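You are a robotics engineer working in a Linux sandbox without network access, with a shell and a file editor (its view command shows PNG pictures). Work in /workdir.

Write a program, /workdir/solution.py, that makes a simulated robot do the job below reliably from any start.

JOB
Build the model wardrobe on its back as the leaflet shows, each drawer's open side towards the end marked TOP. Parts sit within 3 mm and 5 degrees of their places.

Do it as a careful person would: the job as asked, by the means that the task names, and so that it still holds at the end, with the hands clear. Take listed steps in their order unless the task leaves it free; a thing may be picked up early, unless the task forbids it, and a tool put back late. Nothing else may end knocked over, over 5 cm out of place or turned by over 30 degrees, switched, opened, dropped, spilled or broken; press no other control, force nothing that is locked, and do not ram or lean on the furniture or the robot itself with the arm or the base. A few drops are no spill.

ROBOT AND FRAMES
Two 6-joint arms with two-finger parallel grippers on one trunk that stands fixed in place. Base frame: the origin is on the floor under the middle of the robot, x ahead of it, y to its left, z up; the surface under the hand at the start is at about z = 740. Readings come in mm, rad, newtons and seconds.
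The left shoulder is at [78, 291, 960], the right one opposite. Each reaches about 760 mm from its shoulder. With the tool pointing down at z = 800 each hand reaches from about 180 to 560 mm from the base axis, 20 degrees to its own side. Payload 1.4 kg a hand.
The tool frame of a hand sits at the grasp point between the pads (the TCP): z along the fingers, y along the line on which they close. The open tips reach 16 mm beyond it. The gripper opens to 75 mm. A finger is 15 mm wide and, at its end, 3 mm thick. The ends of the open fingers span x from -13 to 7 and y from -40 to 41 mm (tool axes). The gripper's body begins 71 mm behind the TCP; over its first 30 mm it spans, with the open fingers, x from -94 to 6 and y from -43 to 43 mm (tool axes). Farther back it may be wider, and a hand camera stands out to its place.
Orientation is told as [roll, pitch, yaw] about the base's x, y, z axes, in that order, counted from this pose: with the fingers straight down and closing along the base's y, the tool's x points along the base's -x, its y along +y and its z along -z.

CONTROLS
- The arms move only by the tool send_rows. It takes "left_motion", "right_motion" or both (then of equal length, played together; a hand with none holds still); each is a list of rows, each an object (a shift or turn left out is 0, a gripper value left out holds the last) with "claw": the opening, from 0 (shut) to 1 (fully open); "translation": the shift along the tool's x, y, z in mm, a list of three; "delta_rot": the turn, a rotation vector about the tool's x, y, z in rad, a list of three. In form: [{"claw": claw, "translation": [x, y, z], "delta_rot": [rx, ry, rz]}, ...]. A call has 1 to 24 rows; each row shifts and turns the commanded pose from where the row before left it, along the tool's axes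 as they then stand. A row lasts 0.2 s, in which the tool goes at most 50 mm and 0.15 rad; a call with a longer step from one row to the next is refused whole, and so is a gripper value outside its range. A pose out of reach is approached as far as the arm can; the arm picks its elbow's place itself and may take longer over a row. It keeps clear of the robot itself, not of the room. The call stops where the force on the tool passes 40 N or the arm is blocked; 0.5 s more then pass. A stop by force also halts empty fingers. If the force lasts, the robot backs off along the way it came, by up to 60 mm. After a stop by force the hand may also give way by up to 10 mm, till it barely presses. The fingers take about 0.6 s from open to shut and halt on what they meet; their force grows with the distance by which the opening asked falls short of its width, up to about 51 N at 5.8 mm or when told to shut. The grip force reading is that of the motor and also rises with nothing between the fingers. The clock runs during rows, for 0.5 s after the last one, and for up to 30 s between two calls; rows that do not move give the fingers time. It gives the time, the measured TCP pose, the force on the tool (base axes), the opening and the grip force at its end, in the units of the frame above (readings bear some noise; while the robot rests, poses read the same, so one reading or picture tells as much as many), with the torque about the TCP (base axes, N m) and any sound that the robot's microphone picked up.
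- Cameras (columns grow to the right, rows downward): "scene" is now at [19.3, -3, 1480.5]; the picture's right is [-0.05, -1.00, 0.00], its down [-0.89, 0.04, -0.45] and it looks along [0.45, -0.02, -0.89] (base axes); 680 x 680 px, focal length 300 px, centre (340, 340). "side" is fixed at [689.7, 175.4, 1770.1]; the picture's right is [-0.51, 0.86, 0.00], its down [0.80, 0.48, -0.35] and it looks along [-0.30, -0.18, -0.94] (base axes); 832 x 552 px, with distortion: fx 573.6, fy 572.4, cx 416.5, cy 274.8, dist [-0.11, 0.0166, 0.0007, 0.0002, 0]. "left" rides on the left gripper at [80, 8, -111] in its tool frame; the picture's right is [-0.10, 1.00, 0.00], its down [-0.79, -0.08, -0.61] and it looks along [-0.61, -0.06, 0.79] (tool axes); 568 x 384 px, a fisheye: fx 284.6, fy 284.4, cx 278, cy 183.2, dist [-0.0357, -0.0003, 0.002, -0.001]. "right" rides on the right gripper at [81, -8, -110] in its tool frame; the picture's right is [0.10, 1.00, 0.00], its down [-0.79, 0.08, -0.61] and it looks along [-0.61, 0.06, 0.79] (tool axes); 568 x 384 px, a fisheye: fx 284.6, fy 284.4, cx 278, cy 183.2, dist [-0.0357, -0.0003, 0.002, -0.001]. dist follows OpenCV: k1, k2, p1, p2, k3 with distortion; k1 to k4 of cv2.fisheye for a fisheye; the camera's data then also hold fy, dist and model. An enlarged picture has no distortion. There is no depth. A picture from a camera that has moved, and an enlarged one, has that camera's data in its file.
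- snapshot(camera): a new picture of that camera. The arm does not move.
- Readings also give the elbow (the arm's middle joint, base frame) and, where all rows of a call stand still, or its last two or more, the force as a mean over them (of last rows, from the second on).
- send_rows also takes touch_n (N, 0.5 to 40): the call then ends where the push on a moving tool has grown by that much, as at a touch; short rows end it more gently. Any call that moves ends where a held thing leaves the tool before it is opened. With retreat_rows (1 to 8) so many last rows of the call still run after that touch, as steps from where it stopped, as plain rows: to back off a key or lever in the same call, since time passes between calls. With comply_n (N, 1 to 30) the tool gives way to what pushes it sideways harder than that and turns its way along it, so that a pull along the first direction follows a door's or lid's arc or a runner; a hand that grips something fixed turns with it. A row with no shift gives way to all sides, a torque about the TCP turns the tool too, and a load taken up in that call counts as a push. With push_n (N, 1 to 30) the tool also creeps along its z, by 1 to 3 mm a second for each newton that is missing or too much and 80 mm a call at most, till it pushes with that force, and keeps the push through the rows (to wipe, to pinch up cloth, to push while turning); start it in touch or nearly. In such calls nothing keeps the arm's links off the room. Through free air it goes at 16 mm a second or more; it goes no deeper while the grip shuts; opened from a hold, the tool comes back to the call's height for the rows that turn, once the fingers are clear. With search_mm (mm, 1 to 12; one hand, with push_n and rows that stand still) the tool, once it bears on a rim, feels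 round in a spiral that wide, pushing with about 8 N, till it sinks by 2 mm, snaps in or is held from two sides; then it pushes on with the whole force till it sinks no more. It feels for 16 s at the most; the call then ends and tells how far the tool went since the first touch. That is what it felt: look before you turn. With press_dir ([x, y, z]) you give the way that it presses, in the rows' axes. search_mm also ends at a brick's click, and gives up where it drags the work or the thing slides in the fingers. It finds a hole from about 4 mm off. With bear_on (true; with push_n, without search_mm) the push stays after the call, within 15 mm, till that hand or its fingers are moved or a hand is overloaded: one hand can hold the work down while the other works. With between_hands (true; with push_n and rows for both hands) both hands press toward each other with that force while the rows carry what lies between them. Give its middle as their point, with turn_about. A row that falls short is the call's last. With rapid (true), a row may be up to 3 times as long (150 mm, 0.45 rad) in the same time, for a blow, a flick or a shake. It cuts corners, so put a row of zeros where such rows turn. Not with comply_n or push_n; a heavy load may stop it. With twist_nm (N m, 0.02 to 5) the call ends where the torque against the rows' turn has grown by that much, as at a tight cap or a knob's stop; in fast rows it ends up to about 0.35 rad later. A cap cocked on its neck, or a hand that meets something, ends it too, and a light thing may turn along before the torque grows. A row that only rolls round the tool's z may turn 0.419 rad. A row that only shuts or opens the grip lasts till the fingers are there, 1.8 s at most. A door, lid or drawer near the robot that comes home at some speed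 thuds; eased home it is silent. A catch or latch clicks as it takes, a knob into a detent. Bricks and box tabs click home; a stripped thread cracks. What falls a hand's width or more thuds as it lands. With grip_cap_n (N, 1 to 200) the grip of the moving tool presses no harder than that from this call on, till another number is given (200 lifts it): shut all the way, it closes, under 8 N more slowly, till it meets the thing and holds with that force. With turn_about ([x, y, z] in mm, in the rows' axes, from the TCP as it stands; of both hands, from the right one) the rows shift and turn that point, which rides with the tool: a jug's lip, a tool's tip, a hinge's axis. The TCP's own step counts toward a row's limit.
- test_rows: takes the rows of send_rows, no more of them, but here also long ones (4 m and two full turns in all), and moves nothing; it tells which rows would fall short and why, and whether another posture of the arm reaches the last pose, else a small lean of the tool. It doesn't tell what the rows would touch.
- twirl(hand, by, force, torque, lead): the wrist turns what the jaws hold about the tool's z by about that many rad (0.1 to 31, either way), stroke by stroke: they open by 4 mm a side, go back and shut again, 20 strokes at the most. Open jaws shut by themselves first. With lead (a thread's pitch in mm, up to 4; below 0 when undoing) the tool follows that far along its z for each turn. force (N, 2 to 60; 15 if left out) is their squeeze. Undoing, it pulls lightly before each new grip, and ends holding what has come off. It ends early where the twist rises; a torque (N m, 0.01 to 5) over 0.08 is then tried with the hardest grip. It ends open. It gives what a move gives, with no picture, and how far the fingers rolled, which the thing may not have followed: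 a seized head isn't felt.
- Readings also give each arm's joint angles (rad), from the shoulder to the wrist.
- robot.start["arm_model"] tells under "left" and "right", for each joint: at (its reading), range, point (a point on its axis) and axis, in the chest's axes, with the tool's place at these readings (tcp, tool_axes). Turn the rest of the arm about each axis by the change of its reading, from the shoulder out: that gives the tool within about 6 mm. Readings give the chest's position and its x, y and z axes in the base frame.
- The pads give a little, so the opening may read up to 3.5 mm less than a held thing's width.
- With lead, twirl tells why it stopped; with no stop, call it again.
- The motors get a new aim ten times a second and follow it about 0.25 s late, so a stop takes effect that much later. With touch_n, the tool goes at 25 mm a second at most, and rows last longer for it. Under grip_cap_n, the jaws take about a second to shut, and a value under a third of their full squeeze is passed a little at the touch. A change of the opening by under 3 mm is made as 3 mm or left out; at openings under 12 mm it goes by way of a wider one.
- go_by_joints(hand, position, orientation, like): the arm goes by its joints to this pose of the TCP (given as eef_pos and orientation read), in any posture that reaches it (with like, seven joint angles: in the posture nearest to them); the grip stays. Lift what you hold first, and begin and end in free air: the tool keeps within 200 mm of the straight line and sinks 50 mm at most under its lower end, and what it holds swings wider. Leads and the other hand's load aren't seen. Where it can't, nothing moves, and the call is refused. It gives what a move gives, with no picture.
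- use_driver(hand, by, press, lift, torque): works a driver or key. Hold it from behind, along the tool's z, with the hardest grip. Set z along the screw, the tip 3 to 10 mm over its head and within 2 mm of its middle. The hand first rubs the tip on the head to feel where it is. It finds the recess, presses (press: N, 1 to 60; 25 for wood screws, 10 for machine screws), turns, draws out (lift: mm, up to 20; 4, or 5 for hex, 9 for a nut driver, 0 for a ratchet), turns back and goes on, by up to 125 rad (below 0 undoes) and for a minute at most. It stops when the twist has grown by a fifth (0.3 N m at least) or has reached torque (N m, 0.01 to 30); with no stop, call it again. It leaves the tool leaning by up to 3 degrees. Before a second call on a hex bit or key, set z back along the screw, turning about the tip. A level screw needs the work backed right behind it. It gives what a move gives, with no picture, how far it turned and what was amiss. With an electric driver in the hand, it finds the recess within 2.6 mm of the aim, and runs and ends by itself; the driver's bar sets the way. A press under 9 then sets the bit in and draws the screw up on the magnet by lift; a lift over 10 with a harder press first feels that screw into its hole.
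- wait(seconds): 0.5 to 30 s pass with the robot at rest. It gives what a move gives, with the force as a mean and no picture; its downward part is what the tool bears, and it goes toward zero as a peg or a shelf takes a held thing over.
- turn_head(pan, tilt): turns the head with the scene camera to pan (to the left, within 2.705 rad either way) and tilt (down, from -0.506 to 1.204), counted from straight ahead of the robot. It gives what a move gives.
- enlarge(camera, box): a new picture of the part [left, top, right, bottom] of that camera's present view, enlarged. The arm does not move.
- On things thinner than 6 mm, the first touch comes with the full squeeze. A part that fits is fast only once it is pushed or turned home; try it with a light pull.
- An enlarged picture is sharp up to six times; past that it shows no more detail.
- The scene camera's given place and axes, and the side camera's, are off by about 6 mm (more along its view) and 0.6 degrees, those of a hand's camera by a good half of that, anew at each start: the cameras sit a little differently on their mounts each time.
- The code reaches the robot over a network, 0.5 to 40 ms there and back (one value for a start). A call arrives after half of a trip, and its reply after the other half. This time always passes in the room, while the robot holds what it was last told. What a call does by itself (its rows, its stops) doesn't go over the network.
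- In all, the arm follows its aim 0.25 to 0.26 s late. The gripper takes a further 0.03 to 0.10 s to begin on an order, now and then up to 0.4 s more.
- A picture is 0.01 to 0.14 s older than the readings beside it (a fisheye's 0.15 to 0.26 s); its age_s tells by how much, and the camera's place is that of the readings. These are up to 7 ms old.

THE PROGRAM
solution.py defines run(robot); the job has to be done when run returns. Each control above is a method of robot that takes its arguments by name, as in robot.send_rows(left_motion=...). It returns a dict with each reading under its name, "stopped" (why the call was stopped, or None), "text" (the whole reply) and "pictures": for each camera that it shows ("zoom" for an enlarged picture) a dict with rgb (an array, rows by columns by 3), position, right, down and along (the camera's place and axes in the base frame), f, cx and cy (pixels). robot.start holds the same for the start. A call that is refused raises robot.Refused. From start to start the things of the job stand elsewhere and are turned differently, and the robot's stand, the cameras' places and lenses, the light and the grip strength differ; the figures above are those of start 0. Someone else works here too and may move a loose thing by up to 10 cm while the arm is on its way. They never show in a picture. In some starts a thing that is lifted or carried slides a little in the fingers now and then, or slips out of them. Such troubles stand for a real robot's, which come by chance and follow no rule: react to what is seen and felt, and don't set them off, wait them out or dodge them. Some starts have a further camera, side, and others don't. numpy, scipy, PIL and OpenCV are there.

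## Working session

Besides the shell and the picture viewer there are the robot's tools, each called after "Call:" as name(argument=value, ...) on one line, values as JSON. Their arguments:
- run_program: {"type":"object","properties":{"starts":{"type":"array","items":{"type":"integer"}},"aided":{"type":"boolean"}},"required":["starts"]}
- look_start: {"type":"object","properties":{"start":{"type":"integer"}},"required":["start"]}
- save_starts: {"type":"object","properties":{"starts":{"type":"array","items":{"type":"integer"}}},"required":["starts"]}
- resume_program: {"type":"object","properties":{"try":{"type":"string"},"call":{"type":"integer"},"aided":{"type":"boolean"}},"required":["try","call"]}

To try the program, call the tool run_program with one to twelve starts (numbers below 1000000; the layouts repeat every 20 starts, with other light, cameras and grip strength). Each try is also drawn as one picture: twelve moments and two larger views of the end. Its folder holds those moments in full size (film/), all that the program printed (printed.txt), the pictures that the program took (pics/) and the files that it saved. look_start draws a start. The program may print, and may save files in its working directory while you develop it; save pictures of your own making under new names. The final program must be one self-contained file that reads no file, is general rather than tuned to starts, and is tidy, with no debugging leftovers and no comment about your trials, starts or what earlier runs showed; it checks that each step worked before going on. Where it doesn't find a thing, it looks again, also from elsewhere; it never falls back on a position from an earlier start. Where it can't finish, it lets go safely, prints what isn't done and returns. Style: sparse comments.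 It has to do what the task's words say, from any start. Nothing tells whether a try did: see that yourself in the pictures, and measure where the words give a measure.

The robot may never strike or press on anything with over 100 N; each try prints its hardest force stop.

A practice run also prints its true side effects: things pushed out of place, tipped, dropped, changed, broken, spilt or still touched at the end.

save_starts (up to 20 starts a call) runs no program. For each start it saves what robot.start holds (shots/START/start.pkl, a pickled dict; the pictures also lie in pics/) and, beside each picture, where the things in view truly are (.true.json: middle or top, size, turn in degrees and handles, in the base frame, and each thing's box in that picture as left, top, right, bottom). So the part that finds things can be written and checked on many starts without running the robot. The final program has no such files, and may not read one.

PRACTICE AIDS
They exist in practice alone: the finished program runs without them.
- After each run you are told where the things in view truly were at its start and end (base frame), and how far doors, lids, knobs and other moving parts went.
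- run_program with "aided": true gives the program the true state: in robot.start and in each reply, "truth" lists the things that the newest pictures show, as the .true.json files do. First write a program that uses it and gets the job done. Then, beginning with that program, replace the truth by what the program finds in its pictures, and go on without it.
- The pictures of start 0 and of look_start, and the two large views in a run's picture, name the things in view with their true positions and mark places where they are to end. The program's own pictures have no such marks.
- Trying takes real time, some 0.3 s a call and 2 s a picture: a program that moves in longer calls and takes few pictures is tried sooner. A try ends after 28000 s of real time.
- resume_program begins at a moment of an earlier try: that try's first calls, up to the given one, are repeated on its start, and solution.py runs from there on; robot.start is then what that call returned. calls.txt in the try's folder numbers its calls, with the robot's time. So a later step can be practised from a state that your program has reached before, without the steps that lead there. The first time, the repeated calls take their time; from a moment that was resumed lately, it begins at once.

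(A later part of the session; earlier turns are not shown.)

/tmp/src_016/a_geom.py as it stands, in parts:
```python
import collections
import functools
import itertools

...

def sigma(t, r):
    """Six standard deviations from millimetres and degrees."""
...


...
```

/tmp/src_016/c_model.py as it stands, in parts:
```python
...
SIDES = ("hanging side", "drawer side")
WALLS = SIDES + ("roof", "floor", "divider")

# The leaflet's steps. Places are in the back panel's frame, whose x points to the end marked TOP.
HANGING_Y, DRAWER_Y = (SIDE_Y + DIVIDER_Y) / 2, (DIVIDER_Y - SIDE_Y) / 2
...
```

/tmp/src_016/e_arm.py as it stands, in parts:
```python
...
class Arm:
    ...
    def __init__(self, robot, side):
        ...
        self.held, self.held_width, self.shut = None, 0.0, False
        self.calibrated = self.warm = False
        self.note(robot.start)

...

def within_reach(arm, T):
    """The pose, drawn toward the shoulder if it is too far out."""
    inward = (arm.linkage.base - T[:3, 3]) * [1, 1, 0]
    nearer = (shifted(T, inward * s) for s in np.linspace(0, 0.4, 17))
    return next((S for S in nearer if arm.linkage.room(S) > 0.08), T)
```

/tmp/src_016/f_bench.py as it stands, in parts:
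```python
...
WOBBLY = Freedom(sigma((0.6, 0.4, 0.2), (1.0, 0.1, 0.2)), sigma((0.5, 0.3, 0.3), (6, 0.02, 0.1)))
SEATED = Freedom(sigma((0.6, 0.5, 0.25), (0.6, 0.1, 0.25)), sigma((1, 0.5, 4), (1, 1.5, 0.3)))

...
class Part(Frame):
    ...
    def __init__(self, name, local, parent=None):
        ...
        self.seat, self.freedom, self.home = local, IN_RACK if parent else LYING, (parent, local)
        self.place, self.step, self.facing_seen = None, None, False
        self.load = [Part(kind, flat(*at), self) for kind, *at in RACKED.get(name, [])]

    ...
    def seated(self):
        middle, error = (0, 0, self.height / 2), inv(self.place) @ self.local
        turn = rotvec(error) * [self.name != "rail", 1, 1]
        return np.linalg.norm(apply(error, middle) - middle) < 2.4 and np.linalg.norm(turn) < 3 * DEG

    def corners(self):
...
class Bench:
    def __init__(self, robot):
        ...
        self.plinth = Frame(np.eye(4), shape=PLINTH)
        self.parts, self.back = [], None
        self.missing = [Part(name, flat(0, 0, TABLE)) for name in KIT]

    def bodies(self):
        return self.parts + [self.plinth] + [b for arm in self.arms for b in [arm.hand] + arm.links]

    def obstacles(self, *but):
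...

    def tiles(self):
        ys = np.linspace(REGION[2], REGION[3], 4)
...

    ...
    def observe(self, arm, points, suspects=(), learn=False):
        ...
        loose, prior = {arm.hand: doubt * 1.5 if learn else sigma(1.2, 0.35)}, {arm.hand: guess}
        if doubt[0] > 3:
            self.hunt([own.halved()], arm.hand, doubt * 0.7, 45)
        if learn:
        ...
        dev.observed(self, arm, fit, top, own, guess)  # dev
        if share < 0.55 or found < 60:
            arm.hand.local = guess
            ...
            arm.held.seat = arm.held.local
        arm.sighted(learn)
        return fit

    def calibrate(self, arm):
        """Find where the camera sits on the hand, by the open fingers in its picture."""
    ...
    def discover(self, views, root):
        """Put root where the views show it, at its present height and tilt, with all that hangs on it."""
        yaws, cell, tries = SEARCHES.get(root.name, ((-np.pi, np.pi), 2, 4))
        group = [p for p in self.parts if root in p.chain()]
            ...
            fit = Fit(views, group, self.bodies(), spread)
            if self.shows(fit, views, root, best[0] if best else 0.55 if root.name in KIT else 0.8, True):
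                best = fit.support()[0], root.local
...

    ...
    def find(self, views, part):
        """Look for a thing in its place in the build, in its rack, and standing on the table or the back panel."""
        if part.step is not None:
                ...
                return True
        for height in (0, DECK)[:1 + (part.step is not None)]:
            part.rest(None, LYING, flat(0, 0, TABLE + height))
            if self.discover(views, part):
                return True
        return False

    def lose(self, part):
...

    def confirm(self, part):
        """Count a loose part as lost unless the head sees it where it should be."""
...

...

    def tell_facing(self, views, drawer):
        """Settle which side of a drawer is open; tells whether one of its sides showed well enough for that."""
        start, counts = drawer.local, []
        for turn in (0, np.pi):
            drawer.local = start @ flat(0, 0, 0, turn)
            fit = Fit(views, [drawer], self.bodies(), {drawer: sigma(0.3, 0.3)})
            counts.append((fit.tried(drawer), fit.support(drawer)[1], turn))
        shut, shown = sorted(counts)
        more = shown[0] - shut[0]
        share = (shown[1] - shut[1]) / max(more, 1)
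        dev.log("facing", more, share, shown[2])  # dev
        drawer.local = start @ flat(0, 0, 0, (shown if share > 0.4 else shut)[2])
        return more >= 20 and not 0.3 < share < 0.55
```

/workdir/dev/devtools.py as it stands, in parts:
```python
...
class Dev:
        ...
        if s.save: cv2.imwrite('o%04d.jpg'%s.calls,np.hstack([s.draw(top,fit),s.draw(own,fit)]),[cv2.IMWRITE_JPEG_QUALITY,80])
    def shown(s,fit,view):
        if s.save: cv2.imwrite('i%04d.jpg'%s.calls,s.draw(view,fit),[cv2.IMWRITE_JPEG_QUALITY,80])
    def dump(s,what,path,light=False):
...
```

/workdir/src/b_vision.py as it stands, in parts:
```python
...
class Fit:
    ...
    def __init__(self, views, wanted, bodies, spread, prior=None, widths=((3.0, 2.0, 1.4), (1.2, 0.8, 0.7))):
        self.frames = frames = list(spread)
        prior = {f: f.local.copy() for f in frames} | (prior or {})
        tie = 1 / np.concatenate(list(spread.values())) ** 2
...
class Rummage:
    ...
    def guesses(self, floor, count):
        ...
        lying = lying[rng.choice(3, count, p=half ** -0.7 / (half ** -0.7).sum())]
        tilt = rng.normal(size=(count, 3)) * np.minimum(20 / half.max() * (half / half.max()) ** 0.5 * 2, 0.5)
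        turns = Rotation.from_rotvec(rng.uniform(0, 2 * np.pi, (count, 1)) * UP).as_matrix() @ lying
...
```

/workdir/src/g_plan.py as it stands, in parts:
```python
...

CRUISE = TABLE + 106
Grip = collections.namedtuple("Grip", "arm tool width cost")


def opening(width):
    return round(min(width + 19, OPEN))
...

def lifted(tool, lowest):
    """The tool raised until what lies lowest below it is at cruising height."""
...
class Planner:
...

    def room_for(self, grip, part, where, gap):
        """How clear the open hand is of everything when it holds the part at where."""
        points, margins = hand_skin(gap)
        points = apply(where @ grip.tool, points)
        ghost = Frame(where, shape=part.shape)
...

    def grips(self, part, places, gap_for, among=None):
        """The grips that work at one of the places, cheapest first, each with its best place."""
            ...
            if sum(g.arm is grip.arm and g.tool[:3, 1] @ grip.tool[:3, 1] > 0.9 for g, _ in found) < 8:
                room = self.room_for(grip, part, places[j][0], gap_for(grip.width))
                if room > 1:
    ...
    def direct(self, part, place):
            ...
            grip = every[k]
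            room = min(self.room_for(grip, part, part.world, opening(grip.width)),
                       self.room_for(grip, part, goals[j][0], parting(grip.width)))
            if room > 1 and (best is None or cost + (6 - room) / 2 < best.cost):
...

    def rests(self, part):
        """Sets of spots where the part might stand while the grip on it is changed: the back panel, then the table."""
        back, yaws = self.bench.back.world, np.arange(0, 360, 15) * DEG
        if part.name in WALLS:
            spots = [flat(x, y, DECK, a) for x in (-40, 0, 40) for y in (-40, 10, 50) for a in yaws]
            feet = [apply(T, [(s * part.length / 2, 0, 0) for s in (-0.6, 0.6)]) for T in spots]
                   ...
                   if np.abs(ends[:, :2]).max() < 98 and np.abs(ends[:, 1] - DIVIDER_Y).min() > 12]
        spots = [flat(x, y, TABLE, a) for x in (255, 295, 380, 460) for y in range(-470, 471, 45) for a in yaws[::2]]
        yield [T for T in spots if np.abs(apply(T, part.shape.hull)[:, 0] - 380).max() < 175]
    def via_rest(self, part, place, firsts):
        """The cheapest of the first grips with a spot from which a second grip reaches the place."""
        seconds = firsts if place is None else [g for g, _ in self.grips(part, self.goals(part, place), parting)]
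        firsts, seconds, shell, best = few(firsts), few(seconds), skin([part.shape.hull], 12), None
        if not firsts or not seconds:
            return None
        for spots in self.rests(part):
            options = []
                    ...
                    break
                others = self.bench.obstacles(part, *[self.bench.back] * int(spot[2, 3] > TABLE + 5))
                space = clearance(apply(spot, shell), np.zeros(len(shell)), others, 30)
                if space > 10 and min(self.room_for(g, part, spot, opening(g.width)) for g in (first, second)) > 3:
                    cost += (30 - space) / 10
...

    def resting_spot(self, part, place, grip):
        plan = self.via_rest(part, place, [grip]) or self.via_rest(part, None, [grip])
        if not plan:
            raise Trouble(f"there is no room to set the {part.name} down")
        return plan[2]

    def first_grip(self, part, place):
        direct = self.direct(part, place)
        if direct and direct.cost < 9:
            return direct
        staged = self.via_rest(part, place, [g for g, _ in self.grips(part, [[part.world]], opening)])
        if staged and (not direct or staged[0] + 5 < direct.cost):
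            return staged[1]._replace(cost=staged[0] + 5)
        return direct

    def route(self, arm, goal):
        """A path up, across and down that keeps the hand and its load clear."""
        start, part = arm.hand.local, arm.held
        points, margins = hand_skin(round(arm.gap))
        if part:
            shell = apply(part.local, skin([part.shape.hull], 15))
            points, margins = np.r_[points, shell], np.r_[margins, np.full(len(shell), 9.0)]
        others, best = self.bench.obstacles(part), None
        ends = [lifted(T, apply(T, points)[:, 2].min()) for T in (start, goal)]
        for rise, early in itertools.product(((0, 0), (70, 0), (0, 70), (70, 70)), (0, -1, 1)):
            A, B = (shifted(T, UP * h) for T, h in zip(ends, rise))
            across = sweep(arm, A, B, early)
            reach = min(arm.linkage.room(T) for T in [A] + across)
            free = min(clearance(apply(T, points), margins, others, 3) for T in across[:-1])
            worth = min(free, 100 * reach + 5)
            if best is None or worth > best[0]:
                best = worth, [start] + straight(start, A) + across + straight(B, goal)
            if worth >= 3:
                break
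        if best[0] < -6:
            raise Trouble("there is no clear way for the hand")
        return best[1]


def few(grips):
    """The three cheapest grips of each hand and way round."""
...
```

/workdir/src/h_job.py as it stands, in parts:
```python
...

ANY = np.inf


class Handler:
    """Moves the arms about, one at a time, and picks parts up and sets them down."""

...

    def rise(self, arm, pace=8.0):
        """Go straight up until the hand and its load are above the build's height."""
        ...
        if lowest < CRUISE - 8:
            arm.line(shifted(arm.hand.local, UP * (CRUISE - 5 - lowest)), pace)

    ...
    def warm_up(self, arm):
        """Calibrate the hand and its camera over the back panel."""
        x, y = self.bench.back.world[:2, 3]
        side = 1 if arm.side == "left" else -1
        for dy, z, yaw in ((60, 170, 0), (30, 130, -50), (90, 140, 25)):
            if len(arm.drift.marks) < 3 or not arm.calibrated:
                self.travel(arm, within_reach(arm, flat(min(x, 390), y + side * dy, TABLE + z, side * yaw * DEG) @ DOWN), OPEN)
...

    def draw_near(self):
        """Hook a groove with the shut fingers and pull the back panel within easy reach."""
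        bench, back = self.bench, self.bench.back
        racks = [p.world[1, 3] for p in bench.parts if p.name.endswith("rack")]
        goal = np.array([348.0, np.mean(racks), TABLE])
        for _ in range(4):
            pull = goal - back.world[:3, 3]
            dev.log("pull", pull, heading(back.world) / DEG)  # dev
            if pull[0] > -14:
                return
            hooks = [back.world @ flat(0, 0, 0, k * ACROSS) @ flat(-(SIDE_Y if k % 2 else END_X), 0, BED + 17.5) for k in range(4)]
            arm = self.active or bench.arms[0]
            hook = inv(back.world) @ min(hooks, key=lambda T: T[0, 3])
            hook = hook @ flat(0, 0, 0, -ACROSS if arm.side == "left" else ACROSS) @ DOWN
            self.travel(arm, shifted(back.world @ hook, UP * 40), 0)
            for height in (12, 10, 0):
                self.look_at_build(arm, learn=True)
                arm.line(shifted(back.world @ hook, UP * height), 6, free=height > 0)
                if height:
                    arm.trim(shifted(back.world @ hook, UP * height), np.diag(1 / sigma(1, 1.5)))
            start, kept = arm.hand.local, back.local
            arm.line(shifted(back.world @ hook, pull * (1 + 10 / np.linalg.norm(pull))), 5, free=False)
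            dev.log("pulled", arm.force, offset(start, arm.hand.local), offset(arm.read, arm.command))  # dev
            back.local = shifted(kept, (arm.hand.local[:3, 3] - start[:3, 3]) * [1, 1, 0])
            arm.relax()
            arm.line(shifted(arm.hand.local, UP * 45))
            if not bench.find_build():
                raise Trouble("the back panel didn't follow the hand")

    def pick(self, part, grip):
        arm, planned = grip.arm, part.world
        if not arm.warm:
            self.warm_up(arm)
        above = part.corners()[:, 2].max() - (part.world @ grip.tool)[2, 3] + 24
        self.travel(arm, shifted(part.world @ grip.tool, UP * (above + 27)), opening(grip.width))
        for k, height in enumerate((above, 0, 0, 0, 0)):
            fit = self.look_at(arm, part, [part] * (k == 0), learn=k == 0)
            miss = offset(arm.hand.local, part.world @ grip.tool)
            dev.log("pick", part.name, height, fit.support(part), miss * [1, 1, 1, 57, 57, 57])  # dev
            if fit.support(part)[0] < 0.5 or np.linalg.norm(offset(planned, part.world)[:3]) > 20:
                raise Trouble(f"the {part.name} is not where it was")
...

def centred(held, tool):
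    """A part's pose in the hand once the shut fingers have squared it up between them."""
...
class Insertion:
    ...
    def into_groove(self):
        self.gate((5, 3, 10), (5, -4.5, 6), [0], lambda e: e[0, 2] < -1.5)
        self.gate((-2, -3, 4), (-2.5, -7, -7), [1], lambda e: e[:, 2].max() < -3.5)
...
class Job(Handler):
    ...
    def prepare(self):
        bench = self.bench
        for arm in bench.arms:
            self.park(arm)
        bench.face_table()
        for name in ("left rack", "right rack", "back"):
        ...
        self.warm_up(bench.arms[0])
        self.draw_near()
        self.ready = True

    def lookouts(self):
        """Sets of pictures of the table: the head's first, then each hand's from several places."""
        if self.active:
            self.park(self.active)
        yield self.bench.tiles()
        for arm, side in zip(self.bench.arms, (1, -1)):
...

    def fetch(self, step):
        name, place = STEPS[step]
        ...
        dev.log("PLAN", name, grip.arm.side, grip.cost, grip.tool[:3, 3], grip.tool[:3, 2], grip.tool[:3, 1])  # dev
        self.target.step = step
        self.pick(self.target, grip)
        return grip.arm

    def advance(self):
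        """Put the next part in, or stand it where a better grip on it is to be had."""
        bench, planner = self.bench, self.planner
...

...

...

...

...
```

View /tmp/a.png

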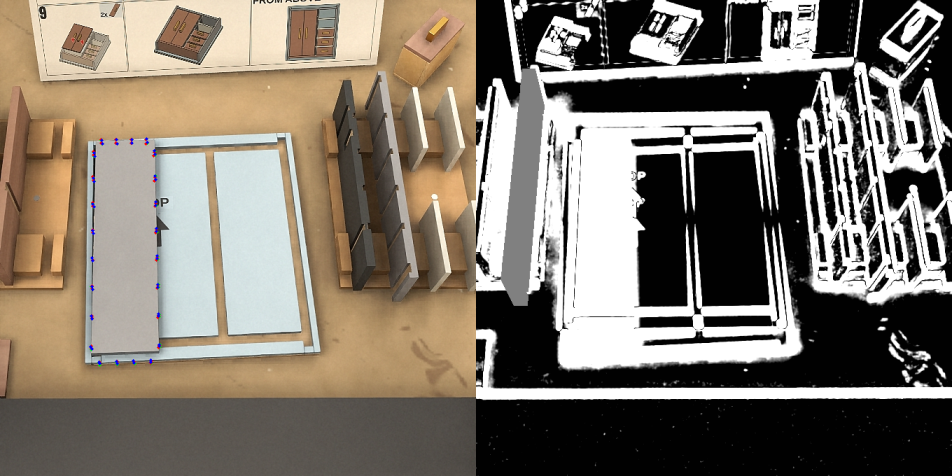

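```bash
cd /workdir; python3 - <<'E'
def edit(p,*pairs):
    s=open(p).read()
    for a,b in pairs:
        assert s.count(a)==1,(p,a,s.count(a))
        s=s.replace(a,b)
    open(p,'w').write(s)
def between(p,a,b,new):
    s=open(p).read(); i=s.index(a); j=s.index(b,i) if b else len(s)
    open(p,'w').write(s[:i]+new+s[j:])

edit('src/a_geom.py',('''def sigma(t, r):''','''def unit(v):
    return v / np.linalg.norm(v)


def sigma(t, r):'''))
edit('src/b_vision.py',("        self.frames = frames = list(spread)\n","        self.views, self.frames = views, list(spread)\n        frames = self.frames\n"),
 ("np.minimum(20 / half.max() * (half / half.max()) ** 0.5 * 2, 0.5)","np.minimum(40 / half.max() * np.sqrt(half / half.max()), 0.5)"))
edit('src/c_model.py',('''# The leaflet's steps.''','''
def block(name):
    """The middle and the half sizes of a part, less its handle."""
    low, high = SHAPES[name].hull - [[0], [14 * (name in HANDLED)]] * UP
    return (low + high) / 2, (high - low) / 2


# The leaflet's steps.'''),('''WALLS = SIDES + ("roof", "floor", "divider")
''','''WALLS = SIDES + ("roof", "floor", "divider")
'''))
edit('src/e_arm.py',("        self.calibrated = self.warm = False\n","        self.calibrated = self.warm = self.parked = False\n"),
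 ('''def within_reach(arm, T):''','''def within_reach(arm, T, room=0.08):'''),
 ('''np.linspace(0, 0.4, 17))
    return next((S for S in nearer if arm.linkage.room(S) > 0.08), T)''','''np.linspace(0, 0.4, 41))
    return next((S for S in nearer if arm.linkage.room(S) > room), T)'''))

p='src/f_bench.py'
edit(p,('''SEATED = Freedom(''','''FALLEN = Freedom(sigma(1, 1), sigma(3, 3))
SEATED = Freedom('''),
 ("        self.place, self.step, self.facing_seen = None, None, False\n","        self.place, self.step, self.facing_seen, self.tumbled = None, None, False, False\n"),
 ('''        turn = rotvec(error) * [self.name != "rail", 1, 1]
        return np.linalg.norm(apply(error, middle) - middle) < 2.4 and np.linalg.norm(turn) < 3 * DEG
''','''        shift = (apply(error, middle) - middle) * [0.4 if self.name in BETWEEN else 1, 1, 1]
        return np.linalg.norm(shift) < 2.4 and np.linalg.norm(rotvec(error) * [self.name != "rail", 1, 1]) < 3 * DEG

    def flip(self, axis):
        """Turn the model over about one of its own axes."""
        middle = block(self.name)[0]
        turn = pose(middle, np.pi * np.eye(3)[axis]) @ pose(-middle)
        self.local, self.seat = self.local @ turn, self.seat @ turn
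'''),
 ("        self.parts, self.back = [], None\n","        self.parts, self.back, self.before = [], None, None\n"),
 ('''    def bodies(self):
        return self.parts + [self.plinth] + [b for arm in self.arms for b in [arm.hand] + arm.links]
''','''    def limbs(self, *but):
        return [b for arm in self.arms if arm not in but for b in [arm.hand] + arm.links]

    def bodies(self):
        return self.parts + [self.plinth] + self.limbs()
'''),
 ('''    def tiles(self):''','''    def overview(self):
        return self.overhead(np.array(list(itertools.product(REGION[:2], REGION[2:], [TABLE]))))

    def tiles(self):'''),
 ('''        if doubt[0] > 3:
''','''        helpers = [a for a in self.arms if a is not arm and a.held and not a.parked]
        loose |= {a.hand: sigma(1.5, 0.4) for a in helpers}
        if doubt[0] > 3:
'''),
 ("found < 60:","found < 25:"),
 ('''        arm.sighted(learn)
''','''        arm.sighted(learn)
        for helper in helpers:
            helper.sighted(False)
'''),
 ("0.55 if root.name in KIT else 0.8, True)","0.55 if root.step is None else 0.8, True)"),
 ('"""Look for a thing in its place in the build, in its rack, and standing on the table or the back panel."""','"""Look for a thing in its place in the build, in its rack, and standing on the table."""'),
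 ('''        for height in (0, DECK)[:1 + (part.step is not None)]:
            part.rest(None, LYING, flat(0, 0, TABLE + height))
            if self.discover(views, part):
                return True
        return False
''','''        part.rest(None, LYING, flat(0, 0, TABLE))
        return part.name in KIT and self.discover(views, part)
'''),
 ("SEARCHES.get(root.name, ((-np.pi, np.pi), 2, 4))","SEARCHES[root.name]"),
 ('''    def confirm(self, part):''','''    def dropped(self):
        return [p for p in self.missing if p.step is not None]

    def remember(self):
        """Keep a picture of the table, to tell later where a dropped part has landed."""
        self.before = self.overview(), {p: Frame(p.world, shape=p.shape) for p in self.parts}

    def rummage(self, part):
        picture, places = self.before
        return Rummage(picture, self.overview(), [places[p] for p in places if p is part] + self.limbs(), block(part.name)[1], self.rng)

    def lay(self, part, T):
        """Put a fallen part with the middle of its block at a pose."""
        roll = np.arctan2(-T[2, 1], T[2, 2]) * (part.name == "rail")
        part.rest(None, FALLEN, T @ pose(r=(roll, 0, 0)) @ pose(-block(part.name)[0]))

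    def turn_over(self, views, part):
        """Flip the part's model if it clearly fits better so, or as well and upright; gives the fit and whether it did."""
        start, tries = (part.local, part.seat), []
        for axis in (None, 0, 1, 2):
            part.local, part.seat = start
            if axis is not None:
                part.flip(axis)
            fit = Fit(views, [part], self.bodies(), {part: part.freedom.play})
            upright = 4 * part.world[2, 2] * (part.name in REVERSIBLE)
            tries.append((fit.worth() + upright + 6 * (axis is None), fit, axis, part.local, part.seat))
        dev.log("flips", part.name, [round(t[0]) for t in tries])  # dev
        _, fit, axis, part.local, part.seat = max(tries, key=lambda t: t[0])
        return fit, axis is not None

    def identify(self, views, part, guesses):
        """Take the guess that the views bear out best, and tell whether they do so well."""
        tries = []
        for T in guesses:
            self.lay(part, T)
            search(views, [part], self.bodies(), {part: sigma(1.5, 1.5)}, self.rng, 14)
            tries.append((self.turn_over(views, part)[0], part.local))
        fit, T = max(tries, key=lambda t: t[0].worth())
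        part.rest(None, FALLEN, T)
        dev.log("identify", part.name, *["%.2f/%d" % fit.support(view=v) for v in views], twist(T) * [1, 1, 1, 57.3, 57.3, 57.3])  # dev
        [dev.shown(fit, v, k) for k, v in enumerate(views)]  # dev
        return all(fit.support(view=v)[0] > 0.6 and fit.support(view=v)[1] > 15 for v in views)

    def confirm(self, part):'''),
 )
between(p,'    def tell_facing(self',None,'''    def tell_facing(self, views, drawer):
        """Turn a drawer's model so that it opens where the views show a dark inside; tells whether they settle it."""
        others = [b for b in self.bodies() if b is not drawer]
        for view, side in itertools.product(views, (1, -1)):
            eye = view.frame.world[:3, 3]
            points = apply(drawer.world, list(itertools.product(np.linspace(-30, 30, 13), [side * 18.3], np.linspace(8, 48, 8))))
            uv = view.project(points)
            uv = uv[view.inside(uv) & ~hidden(eye, points, others)]
            if side * unit(eye - points.mean(0)) @ drawer.world[:3, 1] > 0.22 and len(uv) > 0.8 * len(points):
                dark, light = np.percentile(view.colours(uv).mean(1), (8, 92))
                dev.log("facing", side, dark / light)  # dev
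                if not 0.62 < dark / light < 0.78:
                    if (dark / light < 0.7) != (side > 0):
                        drawer.flip(2)
                    return True
        return False
''')

p='src/g_plan.py'
between(p,'def opening(width):','def lifted(','''def opening(width, slack):
    return round(min(width + slack, OPEN))


def slack_for(part):
    return NARROW if part.freedom is FALLEN else WIDE


def leaned(tip, width, cost, leans):
    """Holds that have the fingertips at the frame tip, close along its y and come from its z."""
    found = []
    for turn, lean in itertools.product((0, np.pi), leans):
        tool = pose(r=(0, 0, turn)) @ pose(r=(0, lean * DEG, 0)) @ DOWN
        ends = apply(tool, [(-4.5, 0, 16), (7, 0, 16), (-1, 0, 9)])
        tool[:3, 3] = -np.r_[ends[2, :2], ends[:2, 2].min()]
        found.append((tip @ tool, width, cost + (lean / 14) ** 2))
    return found


@functools.cache
def holds(name):
    """Tool poses in a part's frame by which it can be put in, each with the width gripped and a cost."""
    length, width, height = np.diff(SHAPES[name].hull, axis=0)[0]
    if name == "drawer":
        ways = [(flat(0, 0, height - 11.5, turn * ACROSS), 31.8 if turn else 7.5, 3.0 * turn) for turn in (0, 1)]
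    elif name == "door":
        ways = [(flat(0, -14.9, height - 11.5), 7.5, 0.0)]
    else:
        tip = -3 if name == "rail" else height - (28 if height > 60 else 24)
        ways = [(flat(u, 0, tip), width, abs(u) / 18) for u in (0, -10, 10, -25, 25, -45, 45) if abs(u) < length / 4]
    return [hold for way in ways for hold in leaned(*way, range(-60, 61, 10))]


@functools.cache
def spare_holds(name):
    """Holds from every side, for a part that has fallen."""
    (middle, half), axes, found = block(name), np.eye(3), []
    for run, shut, way in itertools.permutations(range(3)):
        if half[shut] < 35 and (name, shut) != ("drawer", 1):
            depths = (18, 10) if half[way] > 9 else (2 * half[way] - 0.8, 2 * half[way] - 2)
            places = np.unique(np.linspace(-1, 1, 9) * max(half[run] - 10, 0))
            for sign, u, k in itertools.product((-1, 1), places, (0, 1)):
                tip = pose(middle + u * axes[run] + sign * (half[way] - depths[k]) * axes[way])
                tip[:3, :3] = np.c_[np.cross(axes[shut], sign * axes[way]), axes[shut], sign * axes[way]]
                found += leaned(tip, 2 * half[shut], 1.5 * k + abs(u) / 25, range(-40, 41, 20))
    return found


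def stance(part, tool):
    """How the part lies on level ground with the tool on top."""
    under = np.argmax(np.abs(tool[:3, 2]) * [1, 1, 1.9])
    down = np.eye(3)[under] * np.sign(tool[under, 2])
    T = pose(r=np.cross(UP, down) * ACROSS + [np.pi * (down[2] > 0), 0, 0])
    return shifted(T, -UP * apply(T, part.shape.hull)[:, 2].min())


''')
edit(p,('CRUISE = TABLE + 106\n','CRUISE = TABLE + 106\nWIDE, NARROW = 19, 11\n'),
 ('''    def room_for(self, grip, part, where, gap):''','''    def room_for(self, grip, part, where, slack):'''),
 ("        points, margins = hand_skin(gap)\n        points = apply(where @ grip.tool","        points, margins = hand_skin(opening(grip.width, slack))\n        points = apply(where @ grip.tool"),
 ("def grips(self, part, places, gap_for, among=None):","def grips(self, part, places, slack, among=None):"),
 ("gap_for(grip.width))","slack)"),
 ("self.room_for(grip, part, part.world, opening(grip.width)),","self.room_for(grip, part, part.world, slack_for(part)),"),
 ("goals[j][0], parting(grip.width)))","goals[j][0], NARROW))"),
 ("    def rests(self, part):","    def rests(self, part, lying):"),
 ("        if part.name in WALLS:\n            spots","        if part.name in WALLS and lying[2, 2] > 0.5:\n            spots"),
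 ("spots = [flat(x, y, TABLE, a) for x","spots = [flat(x, y, TABLE, a) @ lying for x"),
 ("self.goals(part, place), parting)]\n        firsts,","self.goals(part, place), NARROW)]\n        firsts,"),
 ('''        if not firsts or not seconds:
            return None
        for spots in self.rests(part):''','''        if not firsts or not seconds:
            return None
        for spots in self.rests(part, np.eye(4) if place is not None else stance(part, firsts[0].tool)):'''),
 ("*[self.bench.back] * int(spot[2, 3] > TABLE + 5))","*[self.bench.back] * int(apply(spot, shell)[:, 2].min() > TABLE + 5))"),
 ("spot, opening(g.width)) for g in (first, second)) > 3:","spot, WIDE) for g in (first, second)) > 3:"),
 ("        others, best = self.bench.obstacles(part), None\n        ends","        others, best = self.bench.obstacles(part) + self.bench.limbs(arm), None\n        ends"),
 )
between(p,'    def resting_spot(self','    def route(self','''    def resting_spot(self, part, place, grip):
        plan = place is not None and upright(grip) and self.via_rest(part, place, [grip]) or self.via_rest(part, None, [grip])
        if not plan:
            raise Trouble(f"there is no room to set the {part.name} down")
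        return plan[2]

    def meetings(self, part, first, second):
        """Poses in mid-air in which the two hands, each on its own side, hold the part from above."""
        level = Rotation.align_vectors([-UP], [first.tool[:3, 2] + second.tool[:3, 2] + 1e-3])[0].as_rotvec()
        shell = np.concatenate([skin([part.shape.hull], 99)] + [apply(g.tool, skin(WRIST, 99)) for g in (first, second)])
        wrists = [apply(g.tool, g.arm.linkage.wrist) * (1 if g.arm.side == "left" else -1) for g in (first, second)]
        for tilt, yaw in itertools.product((0, -20, -40, 20), range(0, 360, 15)):
            T = pose(r=(0, tilt * DEG, 0)) @ flat(0, 0, 0, yaw * DEG) @ pose(r=level)
            T[:3, 3] = -apply(T, (first.tool + second.tool)[:3, 3] / 2) * [1, 1, 0] + UP * (CRUISE + 15 - apply(T, shell)[:, 2].min())
            if T[1, :3] @ sum(wrists) > 110:
                yield from (shifted(T, (x, y, 0)) for x in (300, 370) for y in (0, -90, 90))

    def hand_over(self, part, place, grip):
        """The cheapest way to pass the part to the other hand, as the cost, that hand's grip and the part's pose."""
        other, goals = next(a for a in self.bench.arms if a is not grip.arm), self.goals(part, place)
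        offers = [Grip(other, *hold) for hold in holds(part.name)]
        offers = [g._replace(cost=g.cost + min(6, *[strain_at(g, *goal) for goal in goals])) for g in offers]
        giver = [Frame(grip.tool, shape=hand_shape(opening(grip.width, slack))) for slack in (0, NARROW)]
        best = None
        for offer in sorted(offers, key=lambda g: g.cost):
            if best and offer.cost >= best[0]:
                break
            points, margins = hand_skin(opening(offer.width, WIDE))
            points = apply(offer.tool, points)
            if clearance(points, margins, giver) > 4 and clearance(points, margins, [Frame(np.eye(4), shape=part.shape)]) > -3:
                for where in self.meetings(part, grip, offer):
                    tools = where @ offer.tool, shifted(where @ offer.tool, 65 * where[:3, 2])
                    cost = offer.cost + strain(other, *tools) + strain(grip.arm, where @ grip.tool, where @ grip.tool @ pose((0, 0, -60)))
                    if cost < (best[0] if best else np.inf):
                        best = cost, offer, where
        return best

    def rescue(self, part, place):
        """A grip on a fallen part with which it can be stood up or passed to the other hand."""
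        spare = [Grip(arm, *hold) for arm in self.bench.arms for hold in spare_holds(part.name) + holds(part.name)]
        spare = [g for g in spare if (part.world @ g.tool)[2, 2] < -0.45]
        best = None
        for grip, _ in spare and self.grips(part, [[part.world]], NARROW, spare):
            if best and grip.cost + 3 >= best.cost:
                break
            plan = upright(grip) and self.via_rest(part, None, [grip._replace(cost=0)]) or self.hand_over(part, place, grip)
            if plan and (not best or grip.cost + plan[0] < best.cost):
                best = grip._replace(cost=grip.cost + plan[0])
        return best

    def first_grip(self, part, place):
        direct = self.direct(part, place)
        if direct and direct.cost < 9:
            return direct
        staged = self.via_rest(part, place, [g for g, _ in self.grips(part, [[part.world]], slack_for(part))])
        if staged and (not direct or staged[0] + 5 < direct.cost):
            return staged[1]._replace(cost=staged[0] + 5)
        return direct or self.rescue(part, place)

''')
edit(p,('''def few(grips):''','''def upright(grip):
    """Whether the part can be stood up in this grip."""
    return grip.tool[2, 2] < -0.45 and abs(grip.tool[2, 1]) < 0.3


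def few(grips):'''))

p='src/h_job.py'
between(p,'    """Moves the arms about','    def rise(self','''    """Moves the arms about, and picks parts up and sets them down."""

    def __init__(self, bench):
        self.bench, self.planner = bench, Planner(bench)

    def park(self, *but):
        """Take the arms out of the way and out of the head's view, an empty hand first."""
        for arm in sorted(self.bench.arms, key=lambda a: a.held is not None):
            if not arm.parked and arm not in but:
                arm.follow(self.planner.route(arm, flat(250, 520 if arm.side == "left" else -560, 1000) @ DOWN))
                arm.parked = True

    def travel(self, arm, goal, gap=None, helper=None):
        self.park(arm, helper)
        arm.parked = False
        if gap is not None and abs(gap - arm.gap) > 2:
            arm.grip(gap)
        arm.follow(self.planner.route(arm, goal))

''')
edit(p,("            arm.line(shifted(arm.hand.local, UP * (CRUISE - 5 - lowest)), pace)","            arm.line(within_reach(arm, shifted(arm.hand.local, UP * (CRUISE - 5 - lowest)), -0.15), pace)"))
between(p,'    def draw_near(self','def centred(','''    def draw_near(self):
        """Pinch the back panel's near rim and pull the panel within easy reach."""
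        bench, back, arm = self.bench, self.bench.back, self.bench.arms[0]
        between_racks = np.mean([p.world[1, 3] for p in bench.parts if p.name.endswith("rack")])
        for _ in range(4):
            quarter = round(-heading(back.world) / ACROSS)
            inner, outer = (SIDE_Y + GROOVE, back.width / 2) if quarter % 2 else (END_X + GROOVE, back.length / 2)
            pull = np.r_[np.array([NEAR_EDGE + outer, between_racks]) - back.world[:2, 3], 0]
            dev.log("pull", pull, heading(back.world) / DEG)  # dev
            if pull[0] > -12:
                return
            hold = flat(0, 0, 0, quarter * ACROSS) @ flat(-(inner + outer) / 2, 0, BED + 17, -ACROSS) @ DOWN
            self.travel(arm, shifted(back.world @ hold, UP * 40), outer - inner + 6)
            for height in (12, 10, 0):
                self.look_at_build(arm, learn=True)
                arm.line(shifted(back.world @ hold, UP * height), 6)
                arm.trim(shifted(back.world @ hold, UP * height), np.diag(1 / sigma(1, 1.5)), rounds=4)
            arm.grip(0)
            dev.log("rim", arm.gap)  # dev
            start, reach, went = arm.hand.local, np.zeros(3), np.zeros(3)
            for _ in range(3):
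                if arm.gap > outer - inner - 4 and np.linalg.norm(pull - went) > 5:
                    reach += pull - went
                    arm.slide(shifted(start, went + (reach - went) * min(1, (np.linalg.norm(pull - went) + 40) / np.linalg.norm(reach - went))), 5)
                    went = (arm.hand.local - start)[:3, 3] * [1, 1, 0]
                    dev.log("pulled", arm.force, offset(start, arm.hand.local), offset(arm.read, arm.command))  # dev
            back.local = shifted(back.local, went)
            arm.relax()
            arm.grip(outer - inner + 6)
            arm.line(shifted(arm.hand.local, UP * 45))
            if not bench.find_build():
                raise Trouble("the back panel didn't follow the hand")

    def close_in(self, part, grip, way, above):
        """Bring the open fingers round a part, coming from the direction way, and shut them."""
        arm, planned = grip.arm, part.world
        for k, height in enumerate((above, 0, 0, 0, 0)):
            fit = self.look_at(arm, part, [part] * (k == 0), learn=k == 0)
            miss = offset(arm.hand.local, part.world @ grip.tool)
            dev.log("pick", part.name, height, fit.support(part), miss * [1, 1, 1, 57, 57, 57])  # dev
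            if k < 2 and part.tumbled and part.name not in BETWEEN and self.bench.turn_over(fit.views, part)[1]:
                raise Trouble(f"the {part.name} lies another way round")
            if fit.support(part)[0] < 0.5 or np.linalg.norm(offset(planned, part.world)[:3]) > 20:
                raise Trouble(f"the {part.name} is not where it was")
            if np.abs(miss / sigma(1.6, 1)).max() < 1 or k == 4:
                break
            where = shifted(part.world @ grip.tool, way * height)
            if k < 2:
                arm.line(where, 8)
            arm.trim(where, np.diag(1 / sigma((1, 1, 1.3) if k or part.tumbled else 2.5, 0.8)))
        arm.relax()
        arm.grip(0)
        dev.log("gripped", arm.gap)  # dev
        if not grip.width - 4.5 < arm.gap < grip.width + 2:
            raise Trouble(f"the fingers missed the {part.name}")

    def pick(self, part, grip, giver=None):
        arm, tool = grip.arm, part.world @ grip.tool
        gap = opening(grip.width, slack_for(part))
        way = part.world[:3, 2] if giver else unit(UP - tool[:3, 1] * tool[2, 1])
        above = min(((part.corners() - tool[:3, 3]) @ way).max(), 30) + 24
        self.travel(arm, shifted(tool, way * (above + 27)), gap, giver)
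        try:
            self.close_in(part, grip, way, above)
        except Trouble:
            arm.grip(gap)
            arm.line(shifted(arm.hand.local, way * max(above - (arm.hand.local - tool)[:3, 3] @ way, 1)), 6, free=False)
            raise
        held = centred(inv(arm.hand.local) @ part.world, grip.tool)
        part.rest(arm.hand, gripped(held), held)
        arm.held, arm.held_width = part, grip.width
        if giver:
            giver.held = None
            giver.grip(opening(giver.held_width, NARROW))
            giver.line(giver.hand.local @ pose((0, 0, -60)), 6, free=False)
            self.park(arm)
        else:
            arm.line(shifted(arm.hand.local, way * 20), 5, free=False)
            self.rise(arm, 12)
        fit = self.look_at(arm, part, [part], learn=True)
        dev.log("lifted", fit.support(part), twist(part.local @ grip.tool) * [1, 1, 1, 57, 57, 57])  # dev
        if fit.support(part)[0] < 0.5:
            raise Trouble(f"the {part.name} is not seen in the hand")

    def pass_on(self, giver, grip, where):
        part = giver.held
        self.warm_up(grip.arm)
        self.travel(giver, where @ inv(part.local))
        self.look_at(giver, part, [part], learn=True)
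        self.pick(part, grip, giver)

    def let_go(self, arm):
        arm.relax()
        arm.held.rest(None, SEATED)
        arm.held = None
        arm.grip(opening(arm.held_width, NARROW))

    def set_down(self, arm, spot):
        part = arm.held
        self.travel(arm, shifted(spot, UP * 25) @ inv(part.local))
        with contextlib.suppress(Trouble):
            self.look_at(arm, part, [part], learn=True)
        for height in (4, -1.5, -2.5, -3.5, -4.5):
            where = shifted(spot, UP * height) @ inv(part.local)
            arm.line(where, 4, free=height > 0)
            if height > 0:
                arm.trim(where, np.diag(1 / sigma((4, 4, 1.5), (0.5, 0.5, 3))))
            with contextlib.suppress(Trouble):
                self.look_at(arm, part)
            miss = offset(spot, part.world)
            dev.log("set down", height, miss * [1, 1, 1, 57, 57, 57])  # dev
            if miss[2] < 0.9 and np.abs(miss[3:5]).max() < 1.5 * DEG:
                break
        self.let_go(arm)
        part.rest(None, LYING if spot[2, 2] > 0.5 else FALLEN, moved(spot, miss * [1, 1, 0, 0, 0, 1]))
        self.rise(arm)

    def check_facing(self, arm):
        """Show a broad side of the drawer in the hand to the head, to see which side is open."""
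        bench, part = self.bench, arm.held
        for x, skew in ((360, 0), (400, 25), (400, -25)):
            shows = [flat(x, -130, CRUISE, (turn + skew) * DEG) @ inv(part.local) for turn in (90, -90)]
            self.travel(arm, within_reach(arm, max(shows, key=arm.linkage.room)))
            self.look_at_build(arm, [part], learn=True)
            part.facing_seen = bench.tell_facing([bench.overhead(part.corners())], part)
            if part.facing_seen:
                return
        raise Trouble("the drawer's open side doesn't show")


''')
edit(p,("ANY = np.inf\n","ANY = np.inf\nNEAR_EDGE = 216.0\n"),
 ('''        """Calibrate the hand and its camera over the back panel."""
''','''        """Calibrate the hand and its camera over the back panel, unless that is done."""
'''),
 ("            if len(arm.drift.marks) < 3 or not arm.calibrated:","            if not arm.warm and (len(arm.drift.marks) < 3 or not arm.calibrated):"),
 ("self.gate((5, 3, 10), (5, -4.5, 6), [0]","self.gate((2.5, 3, 10), (2.5, -4.5, 6), [0]"),
 ('''        for arm in bench.arms:
            self.park(arm)
        bench.face_table()''','''        self.park()
        bench.face_table()'''),
 ('''        self.draw_near()
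        self.ready = True''','''        self.draw_near()
        self.inspect()
        self.ready = True'''),
 ('''        if self.active:
            self.park(self.active)
        yield self.bench.tiles()''','''        self.park()
        yield self.bench.tiles()'''),
 ('''    def fetch(self, step):''','''    def retrieve(self, part):
        """Find where a dropped part has landed, from the head and then from close by."""
        bench = self.bench
        rummage = bench.rummage(part)
        guess = rummage.spot([rummage.after], TABLE, 1)[0]
        top = bench.overhead(apply(guess, rummage.corners + 20 * np.sign(rummage.corners)))
        bench.missing.remove(part)
        bench.parts.append(part)
        bench.lay(part, guess)
        part.tumbled = True
        try:
            for arm in sorted((a for a in bench.arms if not a.held), key=lambda a: abs(a.linkage.base[1] - guess[1, 3])):
                self.warm_up(arm)
                for turn in (50, -40):
                    yaw = np.arctan2(*(guess[:3, 3] - arm.linkage.base)[1::-1]) - np.sign(arm.linkage.base[1]) * turn * DEG
                    self.travel(arm, within_reach(arm, flat(*guess[:2, 3], max(guess[2, 3], TABLE + 40) + 125, yaw) @ DOWN), OPEN)
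                    self.look_at(arm, part, learn=True)
                    views = [top, arm.view(wide=True)]
                    if bench.identify(views, part, rummage.spot(views, TABLE, 4)):
                        return
            raise Trouble(f"the dropped {part.name} is not to be made out")
        except Trouble:
            bench.lose(part)
            raise

    def fetch(self, step):'''),
 ('''        self.target.step = step
''','''        self.target.step = step
        self.warm_up(grip.arm)
'''),
 ('''        if part.name == "drawer" and not part.facing_seen:
            self.check_facing(arm)
        grip = Grip(arm, inv(part.local), arm.held_width, 0.0)
        if fitting := planner.grips(part, planner.goals(part, place), parting, [grip]):''','''        if part.name == "drawer" and not part.facing_seen and upright(present_grip(arm)):
            self.check_facing(arm)
        grip = present_grip(arm)
        if upright(grip) and (fitting := planner.grips(part, planner.goals(part, place), NARROW, [grip])):'''),
 ('''            self.inspect()
        else:
''','''            self.inspect()
        elif not upright(grip) and (plan := planner.hand_over(part, place, grip)):
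            dev.log("PASS", plan[0], twist(plan[1].tool), twist(plan[2]))  # dev
            self.pass_on(arm, *plan[1:])
        else:
'''),
 ('"""Put the next part in, or stand it where a better grip on it is to be had."""','"""Put the next part in, or get a better grip on it."""'),
 ("            self.step_back()\n","            self.park()\n"),
 ('''                self.setbacks[part.step] += 1

''','''                self.setbacks[part.step] += 1
        for part in bench.dropped():
            raise Trouble(f"the {part.name} is gone from its place")
        bench.remember()

'''),
 ('''        if not arm.warm:
            self.warm_up(arm)
        self.travel(arm, beside''','''        self.warm_up(arm)
        self.travel(arm, beside'''),
 ('''        if self.active:
            self.park(self.active)
        if bench.back''','''        self.park()
        if bench.back'''),
 ('''        if self.ready:
            self.inspect()
            if len(self.open_steps()) == len(STEPS) and not any(a.held for a in bench.arms):
                self.draw_near()
''','''        for part in bench.dropped():
            self.park()
            self.retrieve(part)
        if self.ready:
            if not any(p.step is not None for p in bench.parts):
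                self.draw_near()
            self.inspect()
'''),
 ('''                    self.set_down(arm, self.planner.resting_spot(part, None, Grip(arm, inv(part.local), arm.held_width, 0.0)))
                self.park(arm)
''','''                    self.set_down(arm, self.planner.resting_spot(part, None, present_grip(arm)))
                self.park()
'''),
 ('''def centred(''','''def present_grip(arm):
    return Grip(arm, inv(arm.held.local), arm.held_width, 0.0)


def centred('''),
 )
edit('src/a_geom.py',("import collections\n","import collections\nimport contextlib\n"))
edit('dev/devtools.py',("    def shown(s,fit,view):\n        if s.save: cv2.imwrite('i%04d.jpg'%s.calls,","    def shown(s,fit,view,k=''):\n        if s.save: cv2.imwrite('i%04d%s.jpg'%(s.calls,k),"))
E
dev/build.sh dev/devtools.py; python3 dev/names.py; grep -n "self.active\|parting\|step_back" src/*.py
```

```text
2397 solution.py
unused local corners in carve
unused local i in carve
unused local level in template
unused local lying in spot
unused local tool in jacobian
unused local lead in line
unused local first in follow
unused local last in follow
unused local ys in tiles
unused local top in has_handle
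unused local y in has_handle
unused local length in holds
unused local width in holds
unused local tip in holds
unused local back in goals
unused local dip in goals
unused local back in rests
unused local yaws in rests
unused local goals in hand_over
unused local x in check_facing
unused local skew in check_facing
unused local levers in weights
unused local done in open_steps
unused local place in fetch
unused globals ['DRAWER_Y']
unknown attrs []
unused methods ['__getattr__', 'beside', 'call', 'late', 'lookup', 'persistent_id', 'persistent_load', 'point']
unread attrs ['last', 'n']
```

```bash
cd /workdir; ls; wc -l src/*; cat dev/cfg.json; cat dev/build.sh; ls runs | tail -8
```

```text
dev
pics
runs
shots
solution.py
src
start0
   244 src/a_geom.py
   383 src/b_vision.py
   124 src/c_model.py
    72 src/d_kin.py
   239 src/e_arm.py
   387 src/f_bench.py
   276 src/g_plan.py
   597 src/h_job.py
  2322 total
{"upto":17,"limit":2700}
#!/bin/bash
# usage: build.sh [extra files]
cd /workdir; cat src/*.py "$@" > solution.py; python3 -c "import ast;ast.parse(open('/workdir/solution.py').read())" && wc -l solution.py
013_start0
013_start1
013_start2
014_start2
016_start0
016_start1
016_start9
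```

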